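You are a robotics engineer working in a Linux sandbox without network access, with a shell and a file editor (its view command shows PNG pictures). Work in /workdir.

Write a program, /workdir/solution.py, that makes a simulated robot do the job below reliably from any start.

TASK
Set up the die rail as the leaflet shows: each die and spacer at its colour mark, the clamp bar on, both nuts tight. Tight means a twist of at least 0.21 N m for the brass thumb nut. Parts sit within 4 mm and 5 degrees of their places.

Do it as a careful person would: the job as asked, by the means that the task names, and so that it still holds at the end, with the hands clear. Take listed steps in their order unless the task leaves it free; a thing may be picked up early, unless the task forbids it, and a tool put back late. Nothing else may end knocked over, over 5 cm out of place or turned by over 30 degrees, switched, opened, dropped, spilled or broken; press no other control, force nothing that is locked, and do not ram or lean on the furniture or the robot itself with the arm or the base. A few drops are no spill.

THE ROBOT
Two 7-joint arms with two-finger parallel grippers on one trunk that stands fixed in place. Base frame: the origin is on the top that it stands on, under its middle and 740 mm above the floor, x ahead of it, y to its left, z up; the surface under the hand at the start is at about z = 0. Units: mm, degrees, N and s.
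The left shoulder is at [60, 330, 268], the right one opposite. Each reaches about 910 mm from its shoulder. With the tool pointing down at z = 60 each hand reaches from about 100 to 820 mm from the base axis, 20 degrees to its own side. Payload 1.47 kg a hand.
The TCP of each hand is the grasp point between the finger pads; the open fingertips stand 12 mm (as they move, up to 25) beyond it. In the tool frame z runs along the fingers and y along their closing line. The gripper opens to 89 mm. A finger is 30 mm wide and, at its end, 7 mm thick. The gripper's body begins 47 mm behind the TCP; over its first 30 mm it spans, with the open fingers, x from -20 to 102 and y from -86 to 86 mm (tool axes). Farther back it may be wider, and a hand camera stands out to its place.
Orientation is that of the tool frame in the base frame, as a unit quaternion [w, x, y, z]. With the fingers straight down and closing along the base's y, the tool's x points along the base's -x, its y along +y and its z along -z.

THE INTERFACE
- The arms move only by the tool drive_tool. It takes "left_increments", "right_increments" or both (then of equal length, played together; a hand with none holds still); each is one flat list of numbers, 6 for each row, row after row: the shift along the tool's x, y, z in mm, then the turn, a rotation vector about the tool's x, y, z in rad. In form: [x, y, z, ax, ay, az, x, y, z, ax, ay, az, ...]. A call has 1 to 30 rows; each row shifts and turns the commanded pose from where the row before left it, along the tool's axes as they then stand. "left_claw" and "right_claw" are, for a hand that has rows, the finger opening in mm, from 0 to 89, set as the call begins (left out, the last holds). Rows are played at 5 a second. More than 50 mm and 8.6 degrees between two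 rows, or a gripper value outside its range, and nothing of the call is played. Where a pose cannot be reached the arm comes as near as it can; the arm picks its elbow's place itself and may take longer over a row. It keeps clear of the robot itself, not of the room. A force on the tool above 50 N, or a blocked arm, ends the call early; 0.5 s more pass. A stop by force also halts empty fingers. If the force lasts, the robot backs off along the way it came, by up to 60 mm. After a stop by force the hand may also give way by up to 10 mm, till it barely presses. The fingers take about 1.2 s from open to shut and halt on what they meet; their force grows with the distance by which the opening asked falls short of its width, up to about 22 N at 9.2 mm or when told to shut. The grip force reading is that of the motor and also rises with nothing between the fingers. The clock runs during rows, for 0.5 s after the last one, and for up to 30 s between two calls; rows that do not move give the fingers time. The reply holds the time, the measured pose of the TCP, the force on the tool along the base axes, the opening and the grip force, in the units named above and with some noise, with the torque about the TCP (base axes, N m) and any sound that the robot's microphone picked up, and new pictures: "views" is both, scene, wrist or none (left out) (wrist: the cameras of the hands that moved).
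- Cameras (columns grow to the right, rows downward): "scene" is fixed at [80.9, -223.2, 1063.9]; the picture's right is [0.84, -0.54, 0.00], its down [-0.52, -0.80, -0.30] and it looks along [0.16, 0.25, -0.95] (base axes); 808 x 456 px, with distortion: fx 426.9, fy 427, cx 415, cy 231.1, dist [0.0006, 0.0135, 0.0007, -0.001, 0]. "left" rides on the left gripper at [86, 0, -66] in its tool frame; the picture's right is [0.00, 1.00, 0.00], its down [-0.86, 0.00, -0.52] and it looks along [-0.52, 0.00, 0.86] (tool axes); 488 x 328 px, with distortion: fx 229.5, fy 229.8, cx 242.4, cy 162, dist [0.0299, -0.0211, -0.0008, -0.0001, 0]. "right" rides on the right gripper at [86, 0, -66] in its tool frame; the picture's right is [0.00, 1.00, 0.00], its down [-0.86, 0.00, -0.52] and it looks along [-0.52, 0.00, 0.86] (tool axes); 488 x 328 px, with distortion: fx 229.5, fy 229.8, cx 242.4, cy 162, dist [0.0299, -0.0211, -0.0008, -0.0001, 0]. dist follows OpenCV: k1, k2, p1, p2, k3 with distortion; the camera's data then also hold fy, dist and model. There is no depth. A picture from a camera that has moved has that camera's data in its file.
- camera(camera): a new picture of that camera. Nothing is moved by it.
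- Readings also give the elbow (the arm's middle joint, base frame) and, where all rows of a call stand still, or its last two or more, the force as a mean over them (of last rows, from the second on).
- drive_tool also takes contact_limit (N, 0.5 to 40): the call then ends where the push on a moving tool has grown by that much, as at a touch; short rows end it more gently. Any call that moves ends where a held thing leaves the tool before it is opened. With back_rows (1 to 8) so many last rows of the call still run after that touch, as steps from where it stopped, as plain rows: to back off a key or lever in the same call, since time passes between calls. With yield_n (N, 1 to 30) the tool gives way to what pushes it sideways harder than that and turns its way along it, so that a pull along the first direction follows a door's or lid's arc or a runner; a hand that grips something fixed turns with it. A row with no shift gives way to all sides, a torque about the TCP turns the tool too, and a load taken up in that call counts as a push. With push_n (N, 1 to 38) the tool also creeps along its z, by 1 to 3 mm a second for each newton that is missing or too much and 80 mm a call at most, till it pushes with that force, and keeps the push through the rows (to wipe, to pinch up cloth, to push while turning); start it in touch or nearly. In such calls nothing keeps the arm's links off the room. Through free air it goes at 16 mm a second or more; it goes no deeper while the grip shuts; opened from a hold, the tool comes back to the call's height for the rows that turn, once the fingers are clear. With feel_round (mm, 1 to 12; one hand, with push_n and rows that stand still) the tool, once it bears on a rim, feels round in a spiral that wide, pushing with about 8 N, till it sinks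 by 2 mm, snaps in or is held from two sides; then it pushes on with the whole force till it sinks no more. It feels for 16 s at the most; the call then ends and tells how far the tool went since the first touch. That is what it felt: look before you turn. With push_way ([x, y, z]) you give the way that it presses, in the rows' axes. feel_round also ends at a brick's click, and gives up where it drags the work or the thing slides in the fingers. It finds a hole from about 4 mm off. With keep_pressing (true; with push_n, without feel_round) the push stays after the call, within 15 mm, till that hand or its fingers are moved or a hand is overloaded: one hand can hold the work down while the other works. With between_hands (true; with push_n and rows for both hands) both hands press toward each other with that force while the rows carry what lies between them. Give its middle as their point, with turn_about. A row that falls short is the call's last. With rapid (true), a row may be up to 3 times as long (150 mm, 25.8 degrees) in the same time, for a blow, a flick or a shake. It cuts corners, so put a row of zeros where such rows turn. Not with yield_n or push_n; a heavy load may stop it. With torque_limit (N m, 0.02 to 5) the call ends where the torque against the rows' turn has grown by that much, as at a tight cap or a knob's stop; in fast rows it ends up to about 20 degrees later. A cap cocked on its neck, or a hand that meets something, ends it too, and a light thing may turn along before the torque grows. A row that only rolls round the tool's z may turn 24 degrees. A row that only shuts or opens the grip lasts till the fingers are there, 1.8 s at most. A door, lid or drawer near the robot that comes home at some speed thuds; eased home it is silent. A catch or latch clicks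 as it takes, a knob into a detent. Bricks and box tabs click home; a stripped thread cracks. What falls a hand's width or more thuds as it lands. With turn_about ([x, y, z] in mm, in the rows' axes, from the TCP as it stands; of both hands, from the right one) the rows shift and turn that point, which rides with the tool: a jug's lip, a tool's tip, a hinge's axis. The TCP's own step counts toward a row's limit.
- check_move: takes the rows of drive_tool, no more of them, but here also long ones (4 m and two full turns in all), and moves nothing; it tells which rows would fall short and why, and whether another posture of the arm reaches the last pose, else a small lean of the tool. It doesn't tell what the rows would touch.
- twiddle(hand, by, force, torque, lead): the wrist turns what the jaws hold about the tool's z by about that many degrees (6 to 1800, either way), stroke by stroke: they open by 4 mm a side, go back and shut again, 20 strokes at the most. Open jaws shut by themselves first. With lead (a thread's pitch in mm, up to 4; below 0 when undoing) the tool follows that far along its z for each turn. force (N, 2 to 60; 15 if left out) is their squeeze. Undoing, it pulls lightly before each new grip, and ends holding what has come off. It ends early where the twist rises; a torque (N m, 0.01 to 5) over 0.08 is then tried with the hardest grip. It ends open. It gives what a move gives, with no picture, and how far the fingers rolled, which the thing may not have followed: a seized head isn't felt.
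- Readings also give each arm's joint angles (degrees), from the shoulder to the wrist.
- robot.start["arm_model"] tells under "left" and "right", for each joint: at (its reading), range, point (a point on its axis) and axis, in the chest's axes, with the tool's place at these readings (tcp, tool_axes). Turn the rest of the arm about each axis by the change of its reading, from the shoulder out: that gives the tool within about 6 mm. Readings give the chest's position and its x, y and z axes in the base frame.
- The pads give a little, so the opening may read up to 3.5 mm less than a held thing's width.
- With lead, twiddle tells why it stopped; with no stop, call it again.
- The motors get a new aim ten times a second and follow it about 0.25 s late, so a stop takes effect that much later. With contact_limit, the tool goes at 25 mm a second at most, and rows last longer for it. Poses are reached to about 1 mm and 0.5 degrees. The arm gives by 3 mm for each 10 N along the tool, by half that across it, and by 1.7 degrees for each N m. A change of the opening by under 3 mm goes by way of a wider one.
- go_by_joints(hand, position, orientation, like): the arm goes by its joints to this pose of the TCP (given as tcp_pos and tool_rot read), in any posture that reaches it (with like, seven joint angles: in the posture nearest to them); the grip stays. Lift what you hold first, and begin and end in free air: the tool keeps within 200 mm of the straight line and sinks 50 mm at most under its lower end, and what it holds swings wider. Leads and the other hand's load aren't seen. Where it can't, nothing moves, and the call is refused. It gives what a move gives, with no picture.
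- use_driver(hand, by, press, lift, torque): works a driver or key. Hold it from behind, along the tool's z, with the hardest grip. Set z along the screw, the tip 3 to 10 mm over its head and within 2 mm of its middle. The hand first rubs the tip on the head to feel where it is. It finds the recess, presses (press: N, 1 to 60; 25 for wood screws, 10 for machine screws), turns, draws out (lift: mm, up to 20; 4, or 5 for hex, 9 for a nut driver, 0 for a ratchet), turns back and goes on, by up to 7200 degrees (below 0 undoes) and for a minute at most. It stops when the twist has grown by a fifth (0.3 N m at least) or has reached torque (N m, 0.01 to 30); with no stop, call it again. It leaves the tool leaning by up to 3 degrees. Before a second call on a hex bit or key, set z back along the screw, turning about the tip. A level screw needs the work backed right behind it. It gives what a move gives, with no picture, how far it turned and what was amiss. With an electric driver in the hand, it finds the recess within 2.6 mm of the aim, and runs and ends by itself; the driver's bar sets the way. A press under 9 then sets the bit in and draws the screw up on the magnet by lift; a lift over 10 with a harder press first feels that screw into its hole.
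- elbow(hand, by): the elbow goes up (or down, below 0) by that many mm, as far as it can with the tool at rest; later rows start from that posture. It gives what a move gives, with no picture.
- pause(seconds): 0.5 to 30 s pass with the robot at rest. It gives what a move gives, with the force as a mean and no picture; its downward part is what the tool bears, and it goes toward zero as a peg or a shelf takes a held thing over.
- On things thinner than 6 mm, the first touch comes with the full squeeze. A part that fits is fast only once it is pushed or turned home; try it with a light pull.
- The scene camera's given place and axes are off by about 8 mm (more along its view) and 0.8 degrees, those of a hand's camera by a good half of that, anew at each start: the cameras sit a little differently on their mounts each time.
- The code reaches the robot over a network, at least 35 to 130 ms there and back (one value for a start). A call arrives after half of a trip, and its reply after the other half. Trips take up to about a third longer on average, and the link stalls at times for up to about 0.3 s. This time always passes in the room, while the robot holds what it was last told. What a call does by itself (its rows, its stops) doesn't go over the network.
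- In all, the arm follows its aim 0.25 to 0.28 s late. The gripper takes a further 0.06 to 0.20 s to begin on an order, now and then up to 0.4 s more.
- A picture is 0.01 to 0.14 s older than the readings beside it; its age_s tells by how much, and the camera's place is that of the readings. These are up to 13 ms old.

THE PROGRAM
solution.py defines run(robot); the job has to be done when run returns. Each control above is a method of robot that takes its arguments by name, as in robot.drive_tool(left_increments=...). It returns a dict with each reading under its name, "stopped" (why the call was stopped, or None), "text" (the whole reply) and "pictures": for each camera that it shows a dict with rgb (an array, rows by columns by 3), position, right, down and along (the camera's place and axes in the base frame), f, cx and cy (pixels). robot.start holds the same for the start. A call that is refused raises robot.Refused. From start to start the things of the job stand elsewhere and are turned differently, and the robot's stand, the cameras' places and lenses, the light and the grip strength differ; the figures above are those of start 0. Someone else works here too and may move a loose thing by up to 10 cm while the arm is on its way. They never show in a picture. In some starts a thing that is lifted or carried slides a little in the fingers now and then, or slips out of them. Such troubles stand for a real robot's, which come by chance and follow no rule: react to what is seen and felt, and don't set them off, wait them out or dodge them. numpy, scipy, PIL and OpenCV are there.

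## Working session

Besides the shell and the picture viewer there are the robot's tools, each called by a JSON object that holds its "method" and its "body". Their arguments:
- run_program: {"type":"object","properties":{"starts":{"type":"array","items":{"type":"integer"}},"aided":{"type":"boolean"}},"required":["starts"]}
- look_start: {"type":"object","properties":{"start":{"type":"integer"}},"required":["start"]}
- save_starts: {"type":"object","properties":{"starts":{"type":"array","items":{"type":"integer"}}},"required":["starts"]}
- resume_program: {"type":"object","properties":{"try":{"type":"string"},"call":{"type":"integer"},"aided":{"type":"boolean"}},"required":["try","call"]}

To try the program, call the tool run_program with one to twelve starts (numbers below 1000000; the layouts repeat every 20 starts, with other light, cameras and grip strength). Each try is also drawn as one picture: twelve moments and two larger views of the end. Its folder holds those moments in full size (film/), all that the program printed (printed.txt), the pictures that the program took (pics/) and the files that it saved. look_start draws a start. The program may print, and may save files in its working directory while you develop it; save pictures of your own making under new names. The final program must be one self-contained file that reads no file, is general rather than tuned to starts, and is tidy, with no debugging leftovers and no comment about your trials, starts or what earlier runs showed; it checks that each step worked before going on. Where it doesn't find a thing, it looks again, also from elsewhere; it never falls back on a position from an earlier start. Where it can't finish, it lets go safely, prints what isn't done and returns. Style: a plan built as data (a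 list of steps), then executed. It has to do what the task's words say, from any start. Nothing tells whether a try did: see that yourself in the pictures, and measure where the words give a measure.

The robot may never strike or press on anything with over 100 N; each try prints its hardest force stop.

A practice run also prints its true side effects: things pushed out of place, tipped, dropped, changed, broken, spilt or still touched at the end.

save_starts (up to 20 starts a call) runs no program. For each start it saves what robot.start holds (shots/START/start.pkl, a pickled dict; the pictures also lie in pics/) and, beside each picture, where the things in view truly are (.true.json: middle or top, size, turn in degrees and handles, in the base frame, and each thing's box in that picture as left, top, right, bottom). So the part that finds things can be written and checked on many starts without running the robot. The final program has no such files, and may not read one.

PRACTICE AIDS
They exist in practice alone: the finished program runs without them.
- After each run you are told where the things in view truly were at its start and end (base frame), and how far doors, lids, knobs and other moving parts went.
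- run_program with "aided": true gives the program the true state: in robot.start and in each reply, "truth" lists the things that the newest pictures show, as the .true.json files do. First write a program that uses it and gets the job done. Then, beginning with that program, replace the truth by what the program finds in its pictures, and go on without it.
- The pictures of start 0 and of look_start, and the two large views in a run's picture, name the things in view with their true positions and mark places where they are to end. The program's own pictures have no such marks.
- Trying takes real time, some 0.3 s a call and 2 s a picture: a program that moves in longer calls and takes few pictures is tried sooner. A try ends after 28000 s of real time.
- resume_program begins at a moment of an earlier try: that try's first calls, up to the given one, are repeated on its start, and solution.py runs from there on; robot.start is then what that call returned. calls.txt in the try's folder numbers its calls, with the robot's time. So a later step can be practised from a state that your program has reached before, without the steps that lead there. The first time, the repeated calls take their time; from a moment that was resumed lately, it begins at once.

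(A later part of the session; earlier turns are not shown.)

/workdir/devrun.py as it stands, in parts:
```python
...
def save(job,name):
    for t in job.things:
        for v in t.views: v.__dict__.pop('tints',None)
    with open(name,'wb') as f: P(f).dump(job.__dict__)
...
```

{"method": "run_program", "body": {"starts": [128,129,130,131,132,133,134,135]}}

```text
start 128: the program ran to its end; ended at 1047 s after 350 calls; force stops 0; side effects: none; picture: runs/051_start128/film.png
truly, at the start (base frame, mm): green-marked die middle [204.0, 180.0, 26.0], turned -44.0 degrees; gap spacer middle [347.0, 183.0, 20.0], turned -153.0 degrees; purple-marked die middle [457.0, 269.0, 36.0], turned -99.0 degrees; white-marked die middle [476.0, 185.0, 26.0], turned 26.0 degrees; yellow-marked die middle [295.0, -430.0, 24.0], turned 18.0 degrees; blue-marked die middle [263.0, -492.0, 26.0], turned 40.0 degrees; gap spacer middle [395.0, -456.0, 20.0], turned -11.0 degrees; red-marked die middle [581.0, -323.0, 26.0], turned 147.0 degrees; clamp bar middle [416.0, -14.0, 36.0], turned -91.0 degrees; brass thumb nut middle [494.0, -40.0, 17.0], turned -109.0 degrees; brass thumb nut middle [469.0, -192.0, 11.0], turned -104.0 degrees; bar rest middle [445.0, -14.0, 8.0], turned -91.0 degrees; leaflet middle [629.0, -60.0, 133.0], turned -90.0 degrees; die block middle [420.0, 275.0, 10.0], turned -99.0 degrees; die block middle [385.0, -365.0, 10.0], turned -90.0 degrees
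truly, at the end (base frame, mm): green-marked die middle [325.0, -91.0, 40.0], turned -91.0 degrees; gap spacer middle [325.0, -9.0, 34.0], turned -90.0 degrees; purple-marked die middle [325.0, -191.0, 40.0], turned -90.0 degrees; white-marked die middle [325.0, 19.0, 40.0], turned 90.0 degrees; yellow-marked die middle [325.0, -154.0, 40.0], turned 90.0 degrees; blue-marked die middle [325.0, 61.0, 40.0], turned 90.0 degrees; gap spacer middle [325.0, -124.0, 34.0], turned 90.0 degrees; red-marked die middle [325.0, -49.0, 40.0], turned 90.0 degrees; clamp bar middle [299.0, -59.0, 54.0], turned -90.0 degrees; brass thumb nut middle [299.0, 127.0, 50.0], turned -68.0 degrees; brass thumb nut middle [299.0, -247.0, 50.0], turned -154.0 degrees; die block middle [385.0, -365.0, 10.0], turned -90.0 degrees
The die rail is set up.

start 129: the program ran to its end; ended at 1316 s after 838 calls; force stops 0; side effects: none; picture: runs/051_start129/film.png
truly, at the start (base frame, mm): green-marked die middle [95.0, 99.0, 26.0], turned 45.0 degrees; gap spacer middle [386.0, 156.0, 30.0], turned -84.0 degrees; purple-marked die middle [350.0, 89.0, 26.0], turned -176.0 degrees; white-marked die middle [433.0, 0.0, 26.0], turned 124.0 degrees; yellow-marked die middle [149.0, -573.0, 26.0], turned 119.0 degrees; blue-marked die middle [174.0, -462.0, 36.0], turned -86.0 degrees; gap spacer middle [353.0, -563.0, 20.0], turned 11.0 degrees; red-marked die middle [536.0, -433.0, 26.0], turned -121.0 degrees; clamp bar middle [349.0, -169.0, 36.0], turned -91.0 degrees; brass thumb nut middle [408.0, -135.0, 17.0], turned -91.0 degrees; brass thumb nut middle [401.0, -258.0, 11.0], turned -112.0 degrees; leaflet middle [582.0, -127.0, 133.0], turned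 -89.0 degrees; die block middle [423.0, 160.0, 10.0], turned -84.0 degrees; bar rest middle [378.0, -170.0, 8.0], turned -91.0 degrees; die block middle [212.0, -459.0, 10.0], turned -86.0 degrees
truly, at the end (base frame, mm): green-marked die middle [275.0, -191.0, 40.0], turned 90.0 degrees; gap spacer middle [275.0, -109.0, 34.0], turned -90.0 degrees; purple-marked die middle [275.0, -291.0, 40.0], turned 90.0 degrees; white-marked die middle [275.0, -81.0, 40.0], turned 90.0 degrees; yellow-marked die middle [275.0, -254.0, 40.0], turned -90.0 degrees; blue-marked die middle [275.0, -38.0, 40.0], turned -90.0 degrees; gap spacer middle [275.0, -224.0, 34.0], turned 90.0 degrees; red-marked die middle [275.0, -149.0, 40.0], turned -90.0 degrees; clamp bar middle [248.0, -159.0, 54.0], turned -90.0 degrees; brass thumb nut middle [249.0, 27.0, 50.0], turned -98.0 degrees; brass thumb nut middle [249.0, -347.0, 50.0], turned 23.0 degrees; die block middle [211.0, -459.0, 10.0], turned -86.0 degrees
seat part 5, the green die: the green die slipped out of the fingers
seat part 5, the green die: the green die slipped out of the fingers
screw the second nut tight: the thumb nut did not find the stud
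The die rail is set up.

start 130: the program ran to its end; ended at 1128 s after 513 calls; force stops 0; side effects: none; picture: runs/051_start130/film.png
truly, at the start (base frame, mm): gap spacer middle [347.0, 295.0, 30.0], turned -90.0 degrees; purple-marked die middle [522.0, 364.0, 26.0], turned -105.0 degrees; white-marked die middle [454.0, 373.0, 26.0], turned 102.0 degrees; yellow-marked die middle [183.0, -138.0, 26.0], turned 110.0 degrees; blue-marked die middle [252.0, -398.0, 26.0], turned -160.0 degrees; gap spacer middle [402.0, -417.0, 20.0], turned 179.0 degrees; red-marked die middle [468.0, -186.0, 26.0], turned -89.0 degrees; clamp bar middle [401.0, 40.0, 36.0], turned 87.0 degrees; brass thumb nut middle [460.0, 142.0, 11.0], turned 172.0 degrees; brass thumb nut middle [460.0, -27.0, 17.0], turned -91.0 degrees; die block middle [385.0, 295.0, 10.0], turned -90.0 degrees; bar rest middle [431.0, 9.0, 8.0], turned -91.0 degrees; leaflet middle [609.0, 2.0, 133.0], turned -90.0 degrees; die block middle [385.0, -315.0, 10.0], turned -90.0 degrees
truly, at the end (base frame, mm): green-marked die middle [325.0, -41.0, 40.0], turned -90.0 degrees; gap spacer middle [325.0, 41.0, 34.0], turned -90.0 degrees; purple-marked die middle [325.0, -140.0, 40.0], turned 90.0 degrees; white-marked die middle [325.0, 69.0, 40.0], turned 90.0 degrees; yellow-marked die middle [325.0, -104.0, 40.0], turned 90.0 degrees; blue-marked die middle [325.0, 111.0, 40.0], turned -90.0 degrees; gap spacer middle [325.0, -74.0, 34.0], turned -90.0 degrees; red-marked die middle [325.0, 1.0, 40.0], turned -90.0 degrees; clamp bar middle [300.0, -9.0, 54.0], turned 90.0 degrees; brass thumb nut middle [300.0, 177.0, 50.0], turned 177.0 degrees; brass thumb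 nut middle [300.0, -197.0, 50.0], turned -176.0 degrees; die block middle [385.0, -315.0, 10.0], turned -90.0 degrees
The die rail is set up.

start 131: the program ran to its end; ended at 1053 s after 448 calls; force stops 0; side effects: none; picture: runs/051_start131/film.png
truly, at the start (base frame, mm): green-marked die middle [106.0, 60.0, 26.0], turned 75.0 degrees; gap spacer middle [322.0, 166.0, 20.0], turned -62.0 degrees; purple-marked die middle [348.0, 32.0, 26.0], turned -38.0 degrees; white-marked die middle [464.0, 181.0, 26.0], turned 116.0 degrees; yellow-marked die middle [140.0, -478.0, 26.0], turned -85.0 degrees; blue-marked die middle [414.0, -619.0, 26.0], turned -127.0 degrees; gap spacer middle [386.0, -443.0, 20.0], turned 86.0 degrees; red-marked die middle [477.0, -405.0, 26.0], turned 145.0 degrees; clamp bar middle [410.0, -210.0, 36.0], turned -90.0 degrees; brass thumb nut middle [468.0, -175.0, 17.0], turned -90.0 degrees; brass thumb nut middle [486.0, -239.0, 17.0], turned -55.0 degrees; die block middle [385.0, -515.0, 10.0], turned -90.0 degrees; die block middle [385.0, 95.0, 10.0], turned -90.0 degrees; leaflet middle [629.0, -210.0, 133.0], turned -90.0 degrees; bar rest middle [439.0, -210.0, 8.0], turned -90.0 degrees
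truly, at the end (base frame, mm): green-marked die middle [325.0, -241.0, 40.0], turned 90.0 degrees; gap spacer middle [325.0, -274.0, 34.0], turned -90.0 degrees; purple-marked die middle [325.0, -341.0, 40.0], turned -90.0 degrees; white-marked die middle [325.0, -131.0, 40.0], turned 90.0 degrees; yellow-marked die middle [325.0, -304.0, 40.0], turned 90.0 degrees; blue-marked die middle [325.0, -88.0, 40.0], turned -90.0 degrees; gap spacer middle [325.0, -159.0, 34.0], turned 90.0 degrees; red-marked die middle [325.0, -199.0, 40.0], turned -90.0 degrees; clamp bar middle [299.0, -211.0, 54.0], turned -90.0 degrees; brass thumb nut middle [299.0, -23.0, 50.0], turned -63.0 degrees; brass thumb nut middle [299.0, -397.0, 50.0], turned -56.0 degrees; die block middle [385.0, -515.0, 10.0], turned -90.0 degrees
The die rail is set up.

start 132: the program ran to its end; ended at 1134 s after 478 calls; force stops 0; side effects: none; picture: runs/051_start132/film.png
truly, at the start (base frame, mm): green-marked die middle [149.0, 217.0, 26.0], turned 3.0 degrees; gap spacer middle [189.0, 465.0, 20.0], turned 127.0 degrees; purple-marked die middle [350.0, 330.0, 24.0], turned 5.0 degrees; white-marked die middle [484.0, 318.0, 26.0], turned -2.0 degrees; yellow-marked die middle [438.0, -320.0, 26.0], turned -1.0 degrees; blue-marked die middle [347.0, -215.0, 36.0], turned -90.0 degrees; gap spacer middle [400.0, -136.0, 20.0], turned 151.0 degrees; red-marked die middle [617.0, -193.0, 26.0], turned 68.0 degrees; clamp bar middle [427.0, 113.0, 36.0], turned -88.0 degrees; brass thumb nut middle [375.0, 265.0, 11.0], turned 8.0 degrees; brass thumb nut middle [499.0, 80.0, 17.0], turned 65.0 degrees; die block middle [385.0, -215.0, 10.0], turned -90.0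 degrees; bar rest middle [456.0, 114.0, 8.0], turned -88.0 degrees; leaflet middle [629.0, 90.0, 133.0], turned -90.0 degrees; die block middle [385.0, 395.0, 10.0], turned -90.0 degrees
truly, at the end (base frame, mm): green-marked die middle [325.0, 59.0, 40.0], turned 90.0 degrees; gap spacer middle [325.0, 26.0, 34.0], turned -90.0 degrees; purple-marked die middle [325.0, -41.0, 40.0], turned -90.0 degrees; white-marked die middle [325.0, 169.0, 40.0], turned 90.0 degrees; yellow-marked die middle [325.0, -4.0, 40.0], turned 90.0 degrees; blue-marked die middle [325.0, 211.0, 40.0], turned -90.0 degrees; gap spacer middle [325.0, 141.0, 34.0], turned 90.0 degrees; red-marked die middle [325.0, 101.0, 40.0], turned 90.0 degrees; clamp bar middle [298.0, 89.0, 54.0], turned -90.0 degrees; brass thumb nut middle [299.0, 277.0, 50.0], turned -26.0 degrees; brass thumb nut middle [299.0, -97.0, 50.0], turned -4.0 degrees; die block middle [385.0, 395.0, 10.0], turned -90.0 degrees
The die rail is set up.

start 133: the program ran to its end; ended at 1324 s after 551 calls; force stops 0; side effects: none; picture: runs/051_start133/film.png
truly, at the start (base frame, mm): green-marked die middle [152.0, 153.0, 26.0], turned -88.0 degrees; gap spacer middle [330.0, 302.0, 30.0], turned -89.0 degrees; purple-marked die middle [339.0, 419.0, 26.0], turned -146.0 degrees; white-marked die middle [588.0, 269.0, 26.0], turned -173.0 degrees; yellow-marked die middle [166.0, -268.0, 26.0], turned -42.0 degrees; blue-marked die middle [449.0, -255.0, 26.0], turned -5.0 degrees; gap spacer middle [342.0, -463.0, 20.0], turned -126.0 degrees; red-marked die middle [504.0, -409.0, 18.0], turned 173.0 degrees; clamp bar middle [407.0, 27.0, 36.0], turned -95.0 degrees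; brass thumb nut middle [498.0, 45.0, 12.0], turned -149.0 degrees; brass thumb nut middle [462.0, -13.0, 17.0], turned -95.0 degrees; die block middle [368.0, 303.0, 10.0], turned -89.0 degrees; die block middle [385.0, -315.0, 10.0], turned -90.0 degrees; bar rest middle [436.0, 24.0, 8.0], turned -95.0 degrees; leaflet middle [636.0, -16.0, 133.0], turned -91.0 degrees
truly, at the end (base frame, mm): green-marked die middle [325.0, -41.0, 40.0], turned -90.0 degrees; gap spacer middle [325.0, 41.0, 34.0], turned -90.0 degrees; purple-marked die middle [325.0, -141.0, 40.0], turned 90.0 degrees; white-marked die middle [325.0, 69.0, 40.0], turned -90.0 degrees; yellow-marked die middle [325.0, -104.0, 40.0], turned -90.0 degrees; blue-marked die middle [325.0, 111.0, 40.0], turned 90.0 degrees; gap spacer middle [325.0, -74.0, 34.0], turned -90.0 degrees; red-marked die middle [325.0, 1.0, 40.0], turned -90.0 degrees; clamp bar middle [299.0, -9.0, 54.0], turned -90.0 degrees; brass thumb nut middle [299.0, -197.0, 50.0], turned -176.0 degrees; brass thumb nut middle [299.0, 177.0, 50.0], turned -89.0 degrees; die block middle [385.0, -315.0, 10.0], turned -90.0 degrees
seat part 4, the red die: the red die slipped out of the fingers
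seat part 4, the red die: the red die slipped out of the fingers
The die rail is set up.

start 134: the program ran to its end; ended at 1153 s after 674 calls; force stops 0; side effects: none; picture: runs/051_start134/film.png
truly, at the start (base frame, mm): gap spacer middle [295.0, 282.0, 19.0], turned 23.0 degrees; purple-marked die middle [355.0, 406.0, 24.0], turned -106.0 degrees; white-marked die middle [357.0, 465.0, 26.0], turned 19.0 degrees; yellow-marked die middle [47.0, -218.0, 26.0], turned -154.0 degrees; blue-marked die middle [428.0, -339.0, 26.0], turned 141.0 degrees; gap spacer middle [361.0, -198.0, 20.0], turned -123.0 degrees; red-marked die middle [576.0, -271.0, 26.0], turned 69.0 degrees; clamp bar middle [363.0, 44.0, 36.0], turned -88.0 degrees; brass thumb nut middle [433.0, 38.0, 17.0], turned 61.0 degrees; brass thumb nut middle [427.0, -89.0, 11.0], turned -36.0 degrees; die block middle [335.0, 344.0, 10.0], turned -90.0 degrees; leaflet middle [579.0, 40.0, 133.0], turned -90.0 degrees; bar rest middle [392.0, 45.0, 8.0], turned -88.0 degrees; die block middle [335.0, -265.0, 10.0], turned -90.0 degrees
truly, at the end (base frame, mm): green-marked die middle [275.0, 9.0, 40.0], turned 90.0 degrees; gap spacer middle [275.0, 91.0, 34.0], turned -90.0 degrees; purple-marked die middle [275.0, -90.0, 40.0], turned 90.0 degrees; yellow-marked die middle [275.0, -54.0, 40.0], turned 90.0 degrees; gap spacer middle [275.0, -24.0, 34.0], turned -90.0 degrees; red-marked die middle [275.0, 51.0, 40.0], turned -90.0 degrees; clamp bar middle [250.0, 39.0, 54.0], turned -90.0 degrees; brass thumb nut middle [249.0, -147.0, 50.0], turned -88.0 degrees; die block middle [335.0, 344.0, 10.0], turned -90.0 degrees
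seat part 7, the yellow die: no longer in its place: yellow die
The die rail is set up.

start 135: the program ran to its end; ended at 1245 s after 606 calls; force stops 0; side effects: none; picture: runs/051_start135/film.png
truly, at the start (base frame, mm): green-marked die middle [148.0, 152.0, 26.0], turned -50.0 degrees; gap spacer middle [183.0, 338.0, 20.0], turned 10.0 degrees; purple-marked die middle [279.0, 442.0, 26.0], turned -66.0 degrees; white-marked die middle [440.0, 200.0, 26.0], turned 83.0 degrees; yellow-marked die middle [135.0, -203.0, 26.0], turned -133.0 degrees; blue-marked die middle [306.0, -368.0, 36.0], turned -79.0 degrees; gap spacer middle [380.0, -355.0, 30.0], turned -79.0 degrees; red-marked die middle [453.0, -341.0, 36.0], turned -79.0 degrees; clamp bar middle [418.0, -56.0, 36.0], turned -86.0 degrees; brass thumb nut middle [496.0, 148.0, 11.0], turned -25.0 degrees; brass thumb nut middle [478.0, -87.0, 17.0], turned -86.0 degrees; leaflet middle [631.0, -48.0, 133.0], turned -90.0 degrees; bar rest middle [447.0, -54.0, 8.0], turned -86.0 degrees; die block middle [343.0, -362.0, 10.0], turned -79.0 degrees; die block middle [385.0, 295.0, 10.0], turned -90.0 degrees
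truly, at the end (base frame, mm): green-marked die middle [325.0, -41.0, 40.0], turned -90.0 degrees; gap spacer middle [325.0, -74.0, 34.0], turned -90.0 degrees; purple-marked die middle [325.0, -141.0, 40.0], turned -90.0 degrees; white-marked die middle [325.0, 69.0, 40.0], turned 90.0 degrees; yellow-marked die middle [325.0, -104.0, 40.0], turned -90.0 degrees; blue-marked die middle [325.0, 111.0, 40.0], turned -90.0 degrees; gap spacer middle [325.0, 41.0, 34.0], turned -90.0 degrees; red-marked die middle [325.0, 1.0, 40.0], turned -90.0 degrees; clamp bar middle [299.0, -11.0, 54.0], turned -90.0 degrees; brass thumb nut middle [299.0, 177.0, 50.0], turned -7.0 degrees; brass thumb nut middle [299.0, -197.0, 50.0], turned -132.0 degrees; die block middle [343.0, -362.0, 10.0], turned -79.0 degrees
seat part 3, the spacer: the spacer slipped out of the fingers
The die rail is set up.
```

```bash
cd /workdir; md5sum solution.py tmp/final_v3.py; wc -l solution.py; ls runs | tail -12
```

```text
9c9081cbc3abeb0f819642229aca8e1a  solution.py
9c9081cbc3abeb0f819642229aca8e1a  tmp/final_v3.py
1917 solution.py
050_start213
050_start215
050_start216
050_start219
051_start128
051_start129
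051_start130
051_start131
051_start132
051_start133
051_start134
051_start135
```

View /workdir/runs/051_start134/film.png

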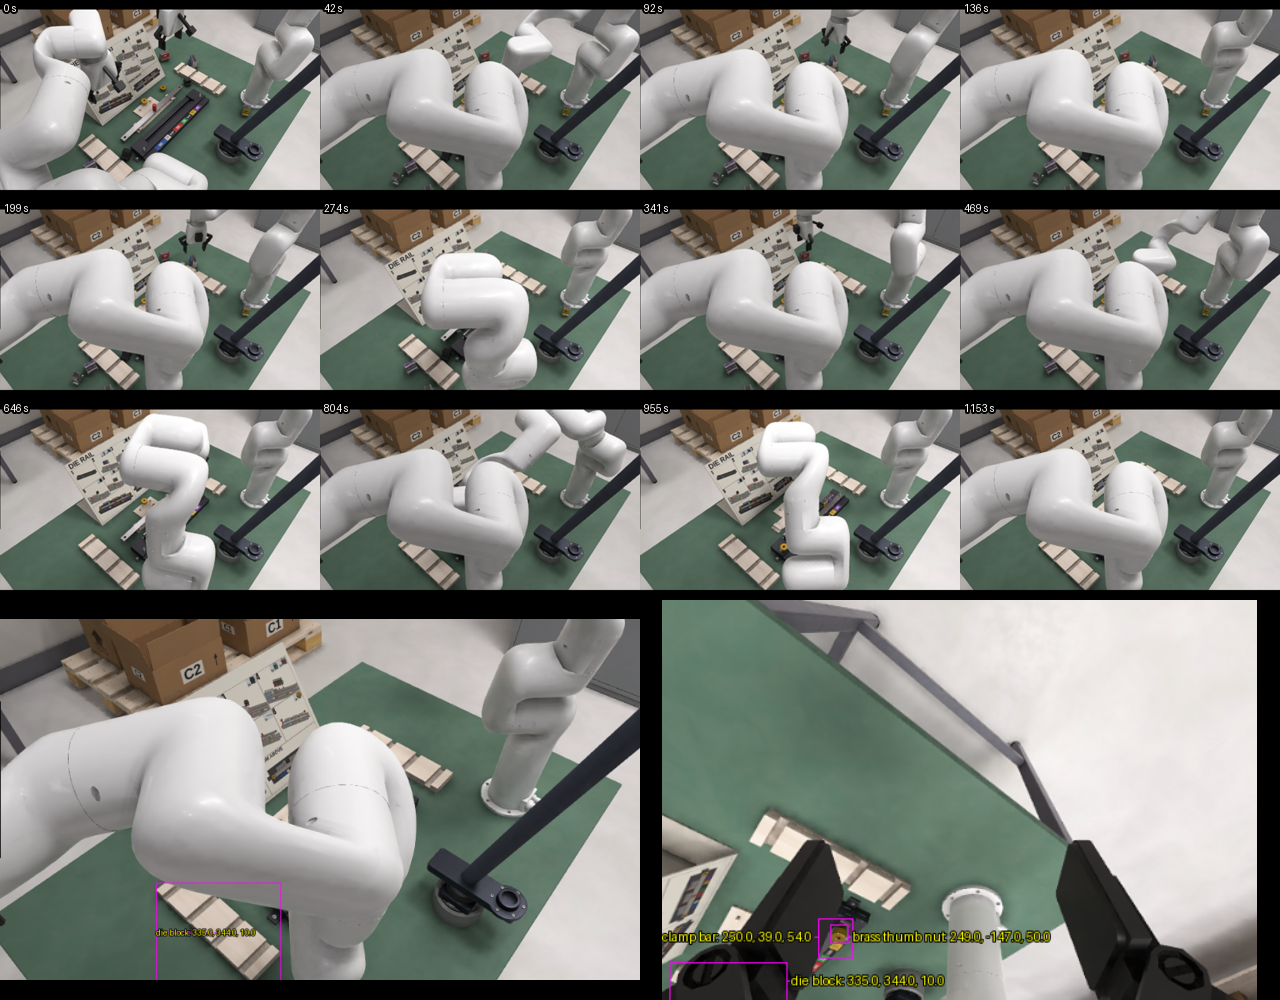

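```bash
cd /workdir; ls runs/051_start134/; ls runs/051_start134/pics | grep png | tail -12; cat runs/051_start134/printed.txt
```

```text
calls.txt
film
film.png
pics
printed.txt
solution.py
538_left.png
544_left.png
546_left.png
553_left.png
620_right.png
625_right.png
627_right.png
641_right.png
707_left.png
713_left.png
715_left.png
727_left.png
seat part 7, the yellow die: no longer in its place: yellow die
The die rail is set up.
```

```bash
cd /workdir; python3 -c "
from PIL import Image
import glob
fs=sorted(glob.glob('runs/051_start134/pics/*.png'))[-12:]
ims=[Image.open(f).convert('RGB').resize((488,328)) for f in fs]
W=Image.new('RGB',(488*3,328*4))
for i,im in enumerate(ims): W.paste(im,((i%3)*488,(i//3)*328))
W.save('tmp/m134.png')
"
```

```text
(no output)
```

View /workdir/tmp/m134.png

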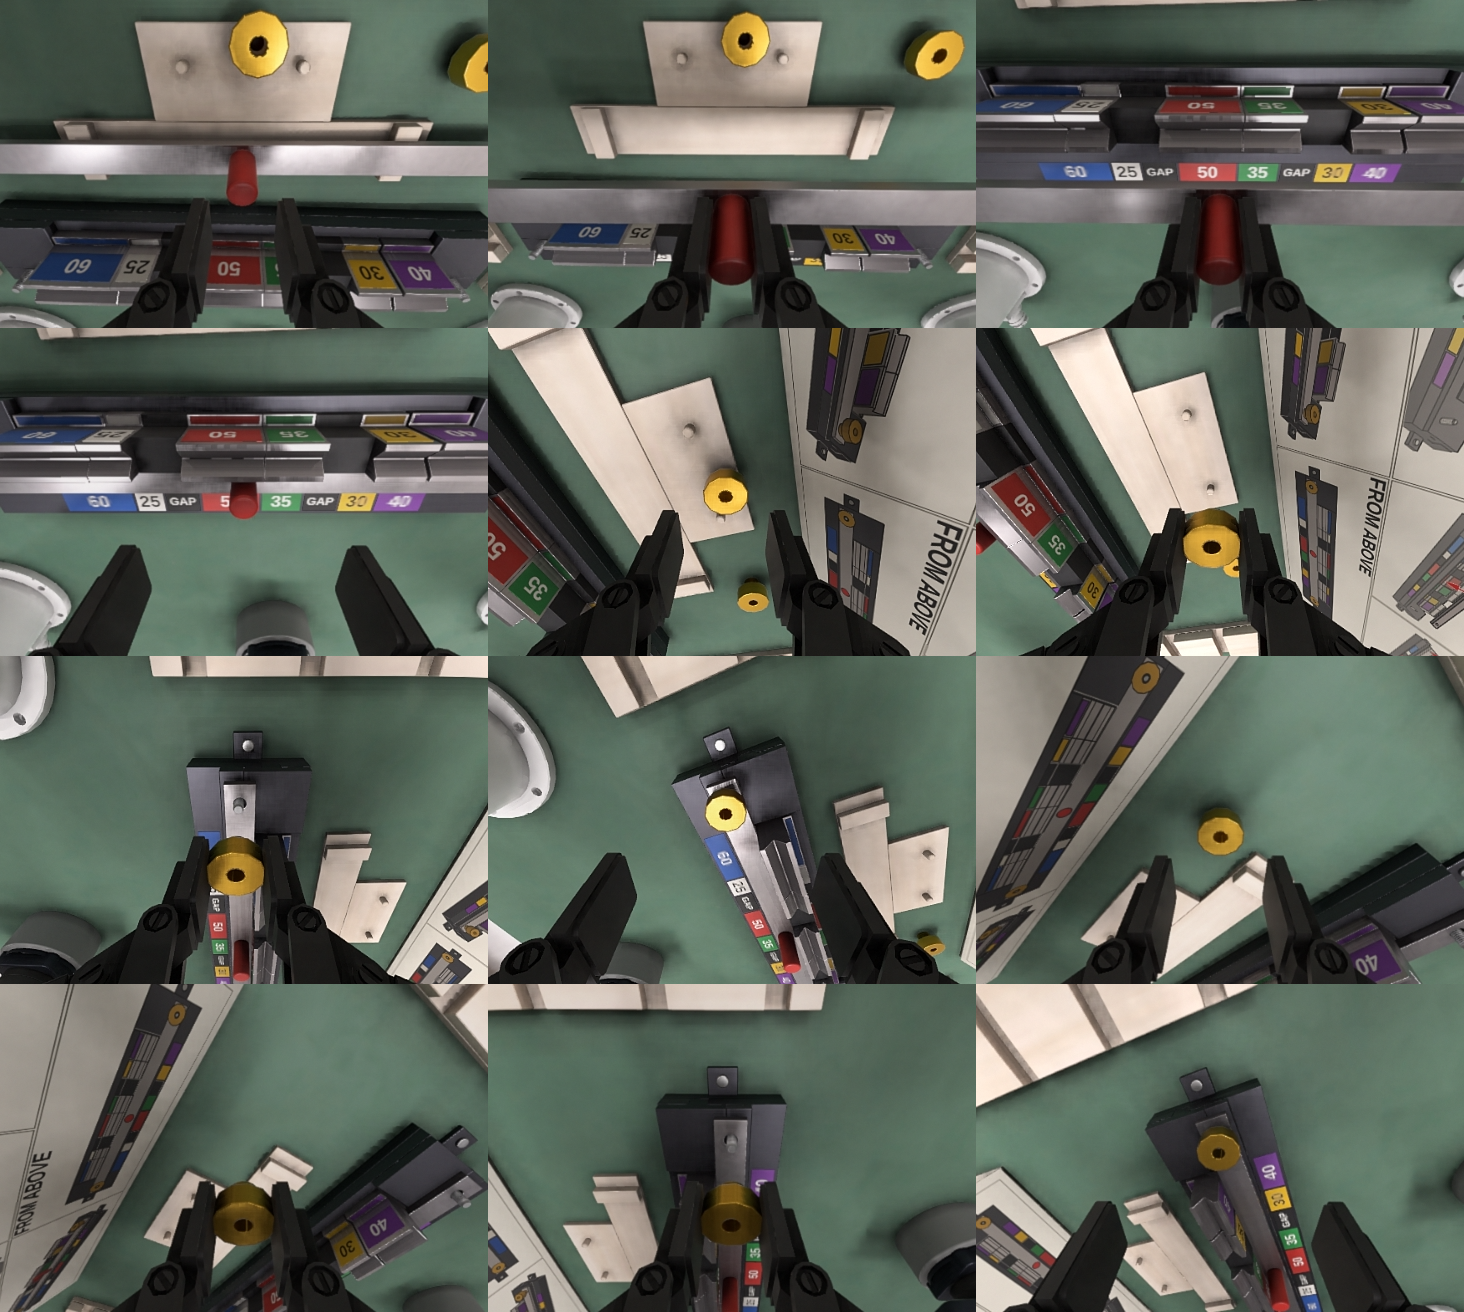

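{"method": "run_program", "body": {"starts": [136,137,138,139,140,141,143,144]}}

```text
start 136: the program ran to its end; ended at 1155 s after 560 calls; force stops 0; side effects: none; picture: runs/052_start136/film.png
truly, at the start (base frame, mm): green-marked die middle [169.0, 295.0, 26.0], turned -46.0 degrees; gap spacer middle [384.0, 507.0, 20.0], turned -126.0 degrees; purple-marked die middle [509.0, 468.0, 26.0], turned -98.0 degrees; white-marked die middle [575.0, 383.0, 26.0], turned -118.0 degrees; yellow-marked die middle [213.0, -43.0, 26.0], turned 164.0 degrees; blue-marked die middle [293.0, -298.0, 36.0], turned -73.0 degrees; gap spacer middle [385.0, -171.0, 20.0], turned -93.0 degrees; red-marked die middle [467.0, -185.0, 24.0], turned -176.0 degrees; clamp bar middle [409.0, 124.0, 36.0], turned -96.0 degrees; brass thumb nut middle [498.0, 220.0, 11.0], turned 44.0 degrees; brass thumb nut middle [509.0, 157.0, 12.0], turned 95.0 degrees; leaflet middle [635.0, 72.0, 133.0], turned -89.0 degrees; die block middle [385.0, 395.0, 10.0], turned -90.0 degrees; bar rest middle [437.0, 121.0, 8.0], turned -96.0 degrees; die block middle [329.0, -286.0, 10.0], turned -73.0 degrees
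truly, at the end (base frame, mm): green-marked die middle [325.0, 58.0, 40.0], turned -90.0 degrees; gap spacer middle [325.0, 26.0, 34.0], turned 90.0 degrees; purple-marked die middle [325.0, -40.0, 40.0], turned 90.0 degrees; white-marked die middle [325.0, 168.0, 40.0], turned -90.0 degrees; yellow-marked die middle [325.0, -4.0, 40.0], turned 90.0 degrees; blue-marked die middle [325.0, 211.0, 40.0], turned -90.0 degrees; gap spacer middle [325.0, 141.0, 34.0], turned -90.0 degrees; red-marked die middle [325.0, 101.0, 40.0], turned 90.0 degrees; clamp bar middle [299.0, 89.0, 54.0], turned -90.0 degrees; brass thumb nut middle [299.0, 277.0, 50.0], turned 19.0 degrees; brass thumb nut middle [299.0, -97.0, 50.0], turned 85.0 degrees; die block middle [385.0, 395.0, 10.0], turned -90.0 degrees
The die rail is set up.

start 137: the program ran to its end; ended at 1223 s after 516 calls; force stops 0; side effects: none; picture: runs/052_start137/film.png
truly, at the start (base frame, mm): green-marked die middle [197.0, 321.0, 26.0], turned 129.0 degrees; gap spacer middle [383.0, 330.0, 20.0], turned 161.0 degrees; purple-marked die middle [470.0, 318.0, 26.0], turned 68.0 degrees; white-marked die middle [575.0, 404.0, 26.0], turned -127.0 degrees; yellow-marked die middle [250.0, -305.0, 26.0], turned 176.0 degrees; blue-marked die middle [347.0, -215.0, 36.0], turned -90.0 degrees; gap spacer middle [419.0, -311.0, 20.0], turned -33.0 degrees; red-marked die middle [481.0, -129.0, 26.0], turned 109.0 degrees; clamp bar middle [406.0, 88.0, 36.0], turned -89.0 degrees; brass thumb nut middle [498.0, 144.0, 12.0], turned -80.0 degrees; brass thumb nut middle [474.0, 0.0, 11.0], turned 116.0 degrees; bar rest middle [435.0, 88.0, 8.0], turned -89.0 degrees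; die block middle [385.0, -215.0, 10.0], turned -90.0 degrees; die block middle [385.0, 395.0, 10.0], turned -90.0 degrees; leaflet middle [638.0, -17.0, 133.0], turned -90.0 degrees
truly, at the end (base frame, mm): green-marked die middle [325.0, 59.0, 40.0], turned 90.0 degrees; gap spacer middle [325.0, 141.0, 34.0], turned 90.0 degrees; purple-marked die middle [325.0, -41.0, 40.0], turned 90.0 degrees; white-marked die middle [325.0, 169.0, 40.0], turned -90.0 degrees; yellow-marked die middle [325.0, -4.0, 40.0], turned -90.0 degrees; blue-marked die middle [325.0, 211.0, 40.0], turned -90.0 degrees; gap spacer middle [325.0, 26.0, 34.0], turned 90.0 degrees; red-marked die middle [325.0, 101.0, 40.0], turned 90.0 degrees; clamp bar middle [300.0, 91.0, 54.0], turned -90.0 degrees; brass thumb nut middle [299.0, 277.0, 50.0], turned -37.0 degrees; brass thumb nut middle [299.0, -97.0, 50.0], turned 63.0 degrees; die block middle [385.0, 395.0, 10.0], turned -90.0 degrees
The die rail is set up.

start 138: the program ran to its end; ended at 1189 s after 596 calls; force stops 0; side effects: none; picture: runs/052_start138/film.png
truly, at the start (base frame, mm): green-marked die middle [213.0, 271.0, 26.0], turned 157.0 degrees; gap spacer middle [333.0, 335.0, 20.0], turned -46.0 degrees; purple-marked die middle [420.0, 425.0, 36.0], turned -80.0 degrees; white-marked die middle [474.0, 326.0, 26.0], turned 83.0 degrees; yellow-marked die middle [116.0, -206.0, 26.0], turned 173.0 degrees; blue-marked die middle [176.0, -101.0, 26.0], turned 48.0 degrees; gap spacer middle [392.0, -147.0, 20.0], turned 99.0 degrees; red-marked die middle [487.0, -143.0, 18.0], turned -173.0 degrees; clamp bar middle [410.0, 90.0, 36.0], turned -90.0 degrees; brass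 thumb nut middle [464.0, 34.0, 17.0], turned -140.0 degrees; brass thumb nut middle [471.0, -74.0, 11.0], turned -135.0 degrees; leaflet middle [623.0, 133.0, 133.0], turned -91.0 degrees; bar rest middle [439.0, 90.0, 8.0], turned -90.0 degrees; die block middle [383.0, 419.0, 10.0], turned -80.0 degrees; die block middle [400.0, -233.0, 10.0], turned -97.0 degrees
truly, at the end (base frame, mm): green-marked die middle [325.0, 59.0, 40.0], turned 90.0 degrees; gap spacer middle [325.0, 141.0, 34.0], turned -90.0 degrees; purple-marked die middle [325.0, -41.0, 40.0], turned 90.0 degrees; white-marked die middle [325.0, 169.0, 40.0], turned 90.0 degrees; yellow-marked die middle [325.0, -4.0, 40.0], turned 90.0 degrees; blue-marked die middle [325.0, 211.0, 40.0], turned 90.0 degrees; gap spacer middle [325.0, 26.0, 34.0], turned 90.0 degrees; red-marked die middle [325.0, 101.0, 40.0], turned 90.0 degrees; clamp bar middle [298.0, 89.0, 54.0], turned -90.0 degrees; brass thumb nut middle [299.0, 277.0, 50.0], turned -158.0 degrees; brass thumb nut middle [299.0, -97.0, 50.0], turned 168.0 degrees; die block middle [382.0, 418.0, 10.0], turned -80.0 degrees
seat part 8, the purple die: the purple die slipped out of the fingers
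The die rail is set up.

start 139: the program ran to its end; ended at 1452 s after 894 calls; force stops 0; side effects: none; picture: runs/052_start139/film.png
truly, at the start (base frame, mm): green-marked die middle [80.0, 203.0, 26.0], turned -157.0 degrees; gap spacer middle [220.0, 275.0, 15.0], turned 87.0 degrees; purple-marked die middle [380.0, 277.0, 24.0], turned -140.0 degrees; white-marked die middle [382.0, 460.0, 26.0], turned -3.0 degrees; yellow-marked die middle [144.0, -137.0, 26.0], turned -80.0 degrees; blue-marked die middle [294.0, -198.0, 24.0], turned -161.0 degrees; gap spacer middle [343.0, -359.0, 20.0], turned -14.0 degrees; red-marked die middle [454.0, -370.0, 26.0], turned -112.0 degrees; clamp bar middle [360.0, 40.0, 36.0], turned -90.0 degrees; brass thumb nut middle [435.0, 54.0, 17.0], turned 58.0 degrees; brass thumb nut middle [413.0, -71.0, 11.0], turned 34.0 degrees; die block middle [335.0, -266.0, 10.0], turned -90.0 degrees; bar rest middle [389.0, 40.0, 8.0], turned -90.0 degrees; leaflet middle [586.0, 15.0, 133.0], turned -90.0 degrees; die block middle [335.0, 345.0, 10.0], turned -90.0 degrees
truly, at the end (base frame, mm): green-marked die middle [275.0, 9.0, 40.0], turned -90.0 degrees; gap spacer middle [275.0, -24.0, 34.0], turned -90.0 degrees; purple-marked die middle [275.0, -91.0, 40.0], turned -90.0 degrees; white-marked die middle [275.0, 119.0, 40.0], turned 90.0 degrees; yellow-marked die middle [275.0, -54.0, 40.0], turned 90.0 degrees; blue-marked die middle [275.0, 162.0, 40.0], turned -90.0 degrees; gap spacer middle [275.0, 92.0, 34.0], turned 90.0 degrees; red-marked die middle [275.0, 52.0, 40.0], turned -90.0 degrees; clamp bar middle [250.0, 41.0, 54.0], turned -90.0 degrees; brass thumb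 nut middle [249.0, 227.0, 50.0], turned 61.0 degrees; brass thumb nut middle [249.0, -147.0, 50.0], turned 59.0 degrees; die block middle [335.0, 344.0, 10.0], turned -90.0 degrees
seat part 2, the white die: the white die slipped out of the fingers
seat part 6, the spacer: the spacer slipped out of the fingers
The die rail is set up.

start 140: the program ran to its end; ended at 1043 s after 456 calls; force stops 0; side effects: none; picture: runs/052_start140/film.png
truly, at the start (base frame, mm): green-marked die middle [136.0, 125.0, 26.0], turned 169.0 degrees; gap spacer middle [302.0, 349.0, 30.0], turned -94.0 degrees; purple-marked die middle [377.0, 343.0, 36.0], turned -94.0 degrees; white-marked die middle [446.0, 220.0, 26.0], turned -54.0 degrees; yellow-marked die middle [308.0, -404.0, 26.0], turned 15.0 degrees; blue-marked die middle [285.0, -309.0, 36.0], turned -86.0 degrees; gap spacer middle [459.0, -400.0, 20.0], turned -177.0 degrees; red-marked die middle [562.0, -326.0, 26.0], turned -180.0 degrees; clamp bar middle [429.0, -23.0, 36.0], turned -92.0 degrees; brass thumb nut middle [496.0, 48.0, 11.0], turned 37.0 degrees; brass thumb nut middle [495.0, -133.0, 11.0], turned -1.0 degrees; bar rest middle [458.0, -24.0, 8.0], turned -92.0 degrees; leaflet middle [629.0, -10.0, 133.0], turned -90.0 degrees; die block middle [322.0, -307.0, 10.0], turned -86.0 degrees; die block middle [339.0, 346.0, 10.0], turned -94.0 degrees
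truly, at the end (base frame, mm): green-marked die middle [325.0, -41.0, 40.0], turned 90.0 degrees; gap spacer middle [325.0, 41.0, 34.0], turned -90.0 degrees; purple-marked die middle [325.0, -141.0, 40.0], turned -90.0 degrees; white-marked die middle [325.0, 69.0, 40.0], turned -90.0 degrees; yellow-marked die middle [325.0, -104.0, 40.0], turned 90.0 degrees; blue-marked die middle [325.0, 111.0, 40.0], turned -90.0 degrees; gap spacer middle [325.0, -74.0, 34.0], turned -90.0 degrees; red-marked die middle [325.0, 1.0, 40.0], turned -90.0 degrees; clamp bar middle [300.0, -11.0, 54.0], turned -90.0 degrees; brass thumb nut middle [299.0, 177.0, 50.0], turned 61.0 degrees; brass thumb nut middle [299.0, -197.0, 50.0], turned -33.0 degrees; die block middle [339.0, 346.0, 10.0], turned -94.0 degrees; die block middle [322.0, -307.0, 10.0], turned -86.0 degrees
The die rail is set up.

start 141: the program ran to its end; ended at 1177 s after 490 calls; force stops 0; side effects: none; picture: runs/052_start141/film.png
truly, at the start (base frame, mm): green-marked die middle [294.0, 284.0, 24.0], turned -168.0 degrees; gap spacer middle [341.0, 450.0, 20.0], turned -7.0 degrees; purple-marked die middle [405.0, 466.0, 26.0], turned -42.0 degrees; white-marked die middle [481.0, 226.0, 26.0], turned -44.0 degrees; yellow-marked die middle [220.0, -199.0, 26.0], turned 102.0 degrees; blue-marked die middle [347.0, -265.0, 36.0], turned -90.0 degrees; gap spacer middle [419.0, -365.0, 20.0], turned -7.0 degrees; red-marked die middle [579.0, -243.0, 26.0], turned 65.0 degrees; clamp bar middle [392.0, 80.0, 35.0], turned -82.0 degrees; brass thumb nut middle [473.0, 167.0, 11.0], turned 154.0 degrees; brass thumb nut middle [477.0, 23.0, 17.0], turned -33.0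 degrees; die block middle [385.0, -265.0, 10.0], turned -90.0 degrees; leaflet middle [622.0, 42.0, 133.0], turned -91.0 degrees; bar rest middle [435.0, 55.0, 8.0], turned -90.0 degrees; die block middle [385.0, 346.0, 10.0], turned -90.0 degrees
truly, at the end (base frame, mm): green-marked die middle [325.0, 9.0, 40.0], turned 90.0 degrees; gap spacer middle [325.0, 91.0, 34.0], turned -90.0 degrees; purple-marked die middle [325.0, -91.0, 40.0], turned -90.0 degrees; white-marked die middle [325.0, 119.0, 40.0], turned -90.0 degrees; yellow-marked die middle [325.0, -54.0, 40.0], turned 90.0 degrees; blue-marked die middle [325.0, 161.0, 40.0], turned -90.0 degrees; gap spacer middle [325.0, -24.0, 34.0], turned 90.0 degrees; red-marked die middle [325.0, 51.0, 40.0], turned 90.0 degrees; clamp bar middle [299.0, 39.0, 54.0], turned -90.0 degrees; brass thumb nut middle [299.0, 227.0, 50.0], turned 143.0 degrees; brass thumb nut middle [299.0, -147.0, 50.0], turned -70.0 degrees; die block middle [385.0, 346.0, 10.0], turned -90.0 degrees
The die rail is set up.

start 143: the program ran to its end; ended at 1127 s after 489 calls; force stops 0; side effects: none; picture: runs/052_start143/film.png
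truly, at the start (base frame, mm): green-marked die middle [262.0, 327.0, 25.0], turned -31.0 degrees; gap spacer middle [275.0, 466.0, 20.0], turned 91.0 degrees; purple-marked die middle [419.0, 518.0, 26.0], turned 69.0 degrees; white-marked die middle [522.0, 501.0, 26.0], turned 169.0 degrees; yellow-marked die middle [157.0, -43.0, 26.0], turned -19.0 degrees; blue-marked die middle [244.0, -244.0, 36.0], turned -94.0 degrees; gap spacer middle [335.0, -305.0, 19.0], turned 176.0 degrees; red-marked die middle [475.0, -139.0, 26.0], turned -103.0 degrees; clamp bar middle [388.0, 67.0, 22.0], turned 86.0 degrees; brass thumb nut middle [494.0, 234.0, 11.0], turned 119.0 degrees; brass thumb nut middle [479.0, 28.0, 17.0], turned -94.0 degrees; die block middle [385.0, 396.0, 10.0], turned -90.0 degrees; leaflet middle [629.0, 90.0, 133.0], turned -90.0 degrees; bar rest middle [453.0, 65.0, 8.0], turned -94.0 degrees; die block middle [282.0, -246.0, 10.0], turned -94.0 degrees
truly, at the end (base frame, mm): green-marked die middle [325.0, 59.0, 40.0], turned 90.0 degrees; gap spacer middle [325.0, 141.0, 34.0], turned 90.0 degrees; purple-marked die middle [325.0, -41.0, 40.0], turned -90.0 degrees; white-marked die middle [325.0, 169.0, 40.0], turned -90.0 degrees; yellow-marked die middle [325.0, -4.0, 40.0], turned 91.0 degrees; blue-marked die middle [325.0, 211.0, 40.0], turned -90.0 degrees; gap spacer middle [325.0, 26.0, 34.0], turned -90.0 degrees; red-marked die middle [325.0, 101.0, 40.0], turned -90.0 degrees; clamp bar middle [299.0, 91.0, 54.0], turned 90.0 degrees; brass thumb nut middle [299.0, 277.0, 50.0], turned 147.0 degrees; brass thumb nut middle [299.0, -97.0, 50.0], turned -153.0 degrees; die block middle [385.0, 396.0, 10.0], turned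 -90.0 degrees
seat part 7, the yellow die: no longer in its place: yellow die
The die rail is set up.

start 144: the program ran to its end; ended at 1261 s after 555 calls; force stops 0; side effects: none; picture: runs/052_start144/film.png
truly, at the start (base frame, mm): green-marked die middle [153.0, 168.0, 26.0], turned 138.0 degrees; gap spacer middle [331.0, 302.0, 20.0], turned -115.0 degrees; purple-marked die middle [374.0, 126.0, 25.0], turned 4.0 degrees; white-marked die middle [545.0, 251.0, 13.0], turned -3.0 degrees; yellow-marked die middle [163.0, -260.0, 26.0], turned -35.0 degrees; blue-marked die middle [258.0, -345.0, 26.0], turned 0.0 degrees; gap spacer middle [469.0, -330.0, 19.0], turned -157.0 degrees; red-marked die middle [520.0, -347.0, 18.0], turned 172.0 degrees; clamp bar middle [410.0, -110.0, 36.0], turned -90.0 degrees; brass thumb nut middle [497.0, 13.0, 11.0], turned 89.0 degrees; brass thumb nut middle [487.0, -165.0, 17.0], turned 150.0 degrees; bar rest middle [439.0, -110.0, 8.0], turned -90.0 degrees; die block middle [380.0, -432.0, 10.0], turned -93.0 degrees; leaflet middle [633.0, -107.0, 133.0], turned -91.0 degrees; die block middle [386.0, 184.0, 10.0], turned -86.0 degrees
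truly, at the end (base frame, mm): green-marked die middle [325.0, -141.0, 40.0], turned 90.0 degrees; gap spacer middle [325.0, -174.0, 34.0], turned -90.0 degrees; purple-marked die middle [325.0, -241.0, 40.0], turned -90.0 degrees; white-marked die middle [325.0, -31.0, 40.0], turned -90.0 degrees; yellow-marked die middle [325.0, -204.0, 40.0], turned 90.0 degrees; blue-marked die middle [325.0, 11.0, 40.0], turned 90.0 degrees; gap spacer middle [325.0, -59.0, 34.0], turned -90.0 degrees; red-marked die middle [325.0, -99.0, 40.0], turned 90.0 degrees; clamp bar middle [299.0, -109.0, 54.0], turned -90.0 degrees; brass thumb nut middle [299.0, 77.0, 50.0], turned 86.0 degrees; brass thumb nut middle [299.0, -297.0, 50.0], turned 120.0 degrees; die block middle [380.0, -432.0, 10.0], turned -93.0 degrees
seat part 2, the white die: no longer in its place: white die
The die rail is set up.
```

```bash
cd /workdir; python3 - <<'E'
marks=dict(blue=120.9,white=78.1,s1=50.4,red=10.1,green=-32.6,s2=-65.4,yellow=-95.6,purple=-130.9)
ends={136:(90,[211,168,141,101,58,26,-4,-40],89),137:(90,[211,169,141,101,59,26,-4,-41],91),138:(90,[211,169,141,101,59,26,-4,-41],89),
139:(40,[162,119,92,52,9,-24,-54,-91],41),140:(-10,[111,69,41,1,-41,-74,-104,-141],-11),141:(40,[161,119,91,51,9,-24,-54,-91],39),
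143:(90,[211,169,141,101,59,26,-4,-41],91),144:(-110,[11,-31,-59,-99,-141,-174,-204,-241],-109)}
for s,(c,ys,b) in ends.items():
    print(s,'worst offset along the rail %.1f mm'%max(abs(y-c-m) for y,m in zip(ys,marks.values())),'bar',b-c)
E
grep -n -i twiddle runs/052_start139/calls.txt | cut -c1-260 | tail -8
grep -n -i -B2 -A32 "def tighten" solution.py | head -90
for d in runs/05[12]_start*; do cmp -s $d/solution.py solution.py || echo differs $d; done; grep -h -c "slipped" runs/05[12]_start*/printed.txt | paste -sd' '; grep -v "is set up" runs/05[12]_start*/printed.txt
```

```text
136 worst offset along the rail 1.6 mm bar -1
137 worst offset along the rail 1.6 mm bar 1
138 worst offset along the rail 1.6 mm bar -1
139 worst offset along the rail 1.9 mm bar 1
140 worst offset along the rail 1.6 mm bar -1
141 worst offset along the rail 1.6 mm bar -1
143 worst offset along the rail 1.6 mm bar 1
144 worst offset along the rail 1.6 mm bar 1
802:802 1102.6 s twiddle
803:803 1152.9 s twiddle
804:804 1204.3 s twiddle
805:805 1217.0 s twiddle
885:885 1322.4 s twiddle
886:886 1374.6 s twiddle
887:887 1426.6 s twiddle
888:888 1440.4 s twiddle
0 2 0 0 0 2 0 1 0 0 1 2 0 0 0 0
runs/051_start129/printed.txt:seat part 5, the green die: the green die slipped out of the fingers
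runs/051_start129/printed.txt:seat part 5, the green die: the green die slipped out of the fingers
runs/051_start129/printed.txt:screw the second nut tight: the thumb nut did not find the stud
runs/051_start133/printed.txt:seat part 4, the red die: the red die slipped out of the fingers
runs/051_start133/printed.txt:seat part 4, the red die: the red die slipped out of the fingers
runs/051_start134/printed.txt:seat part 7, the yellow die: no longer in its place: yellow die
runs/051_start135/printed.txt:seat part 3, the spacer: the spacer slipped out of the fingers
runs/052_start138/printed.txt:seat part 8, the purple die: the purple die slipped out of the fingers
runs/052_start139/printed.txt:seat part 2, the white die: the white die slipped out of the fingers
runs/052_start139/printed.txt:seat part 6, the spacer: the spacer slipped out of the fingers
runs/052_start143/printed.txt:seat part 7, the yellow die: no longer in its place: yellow die
runs/052_start144/printed.txt:seat part 2, the white die: no longer in its place: white die
```

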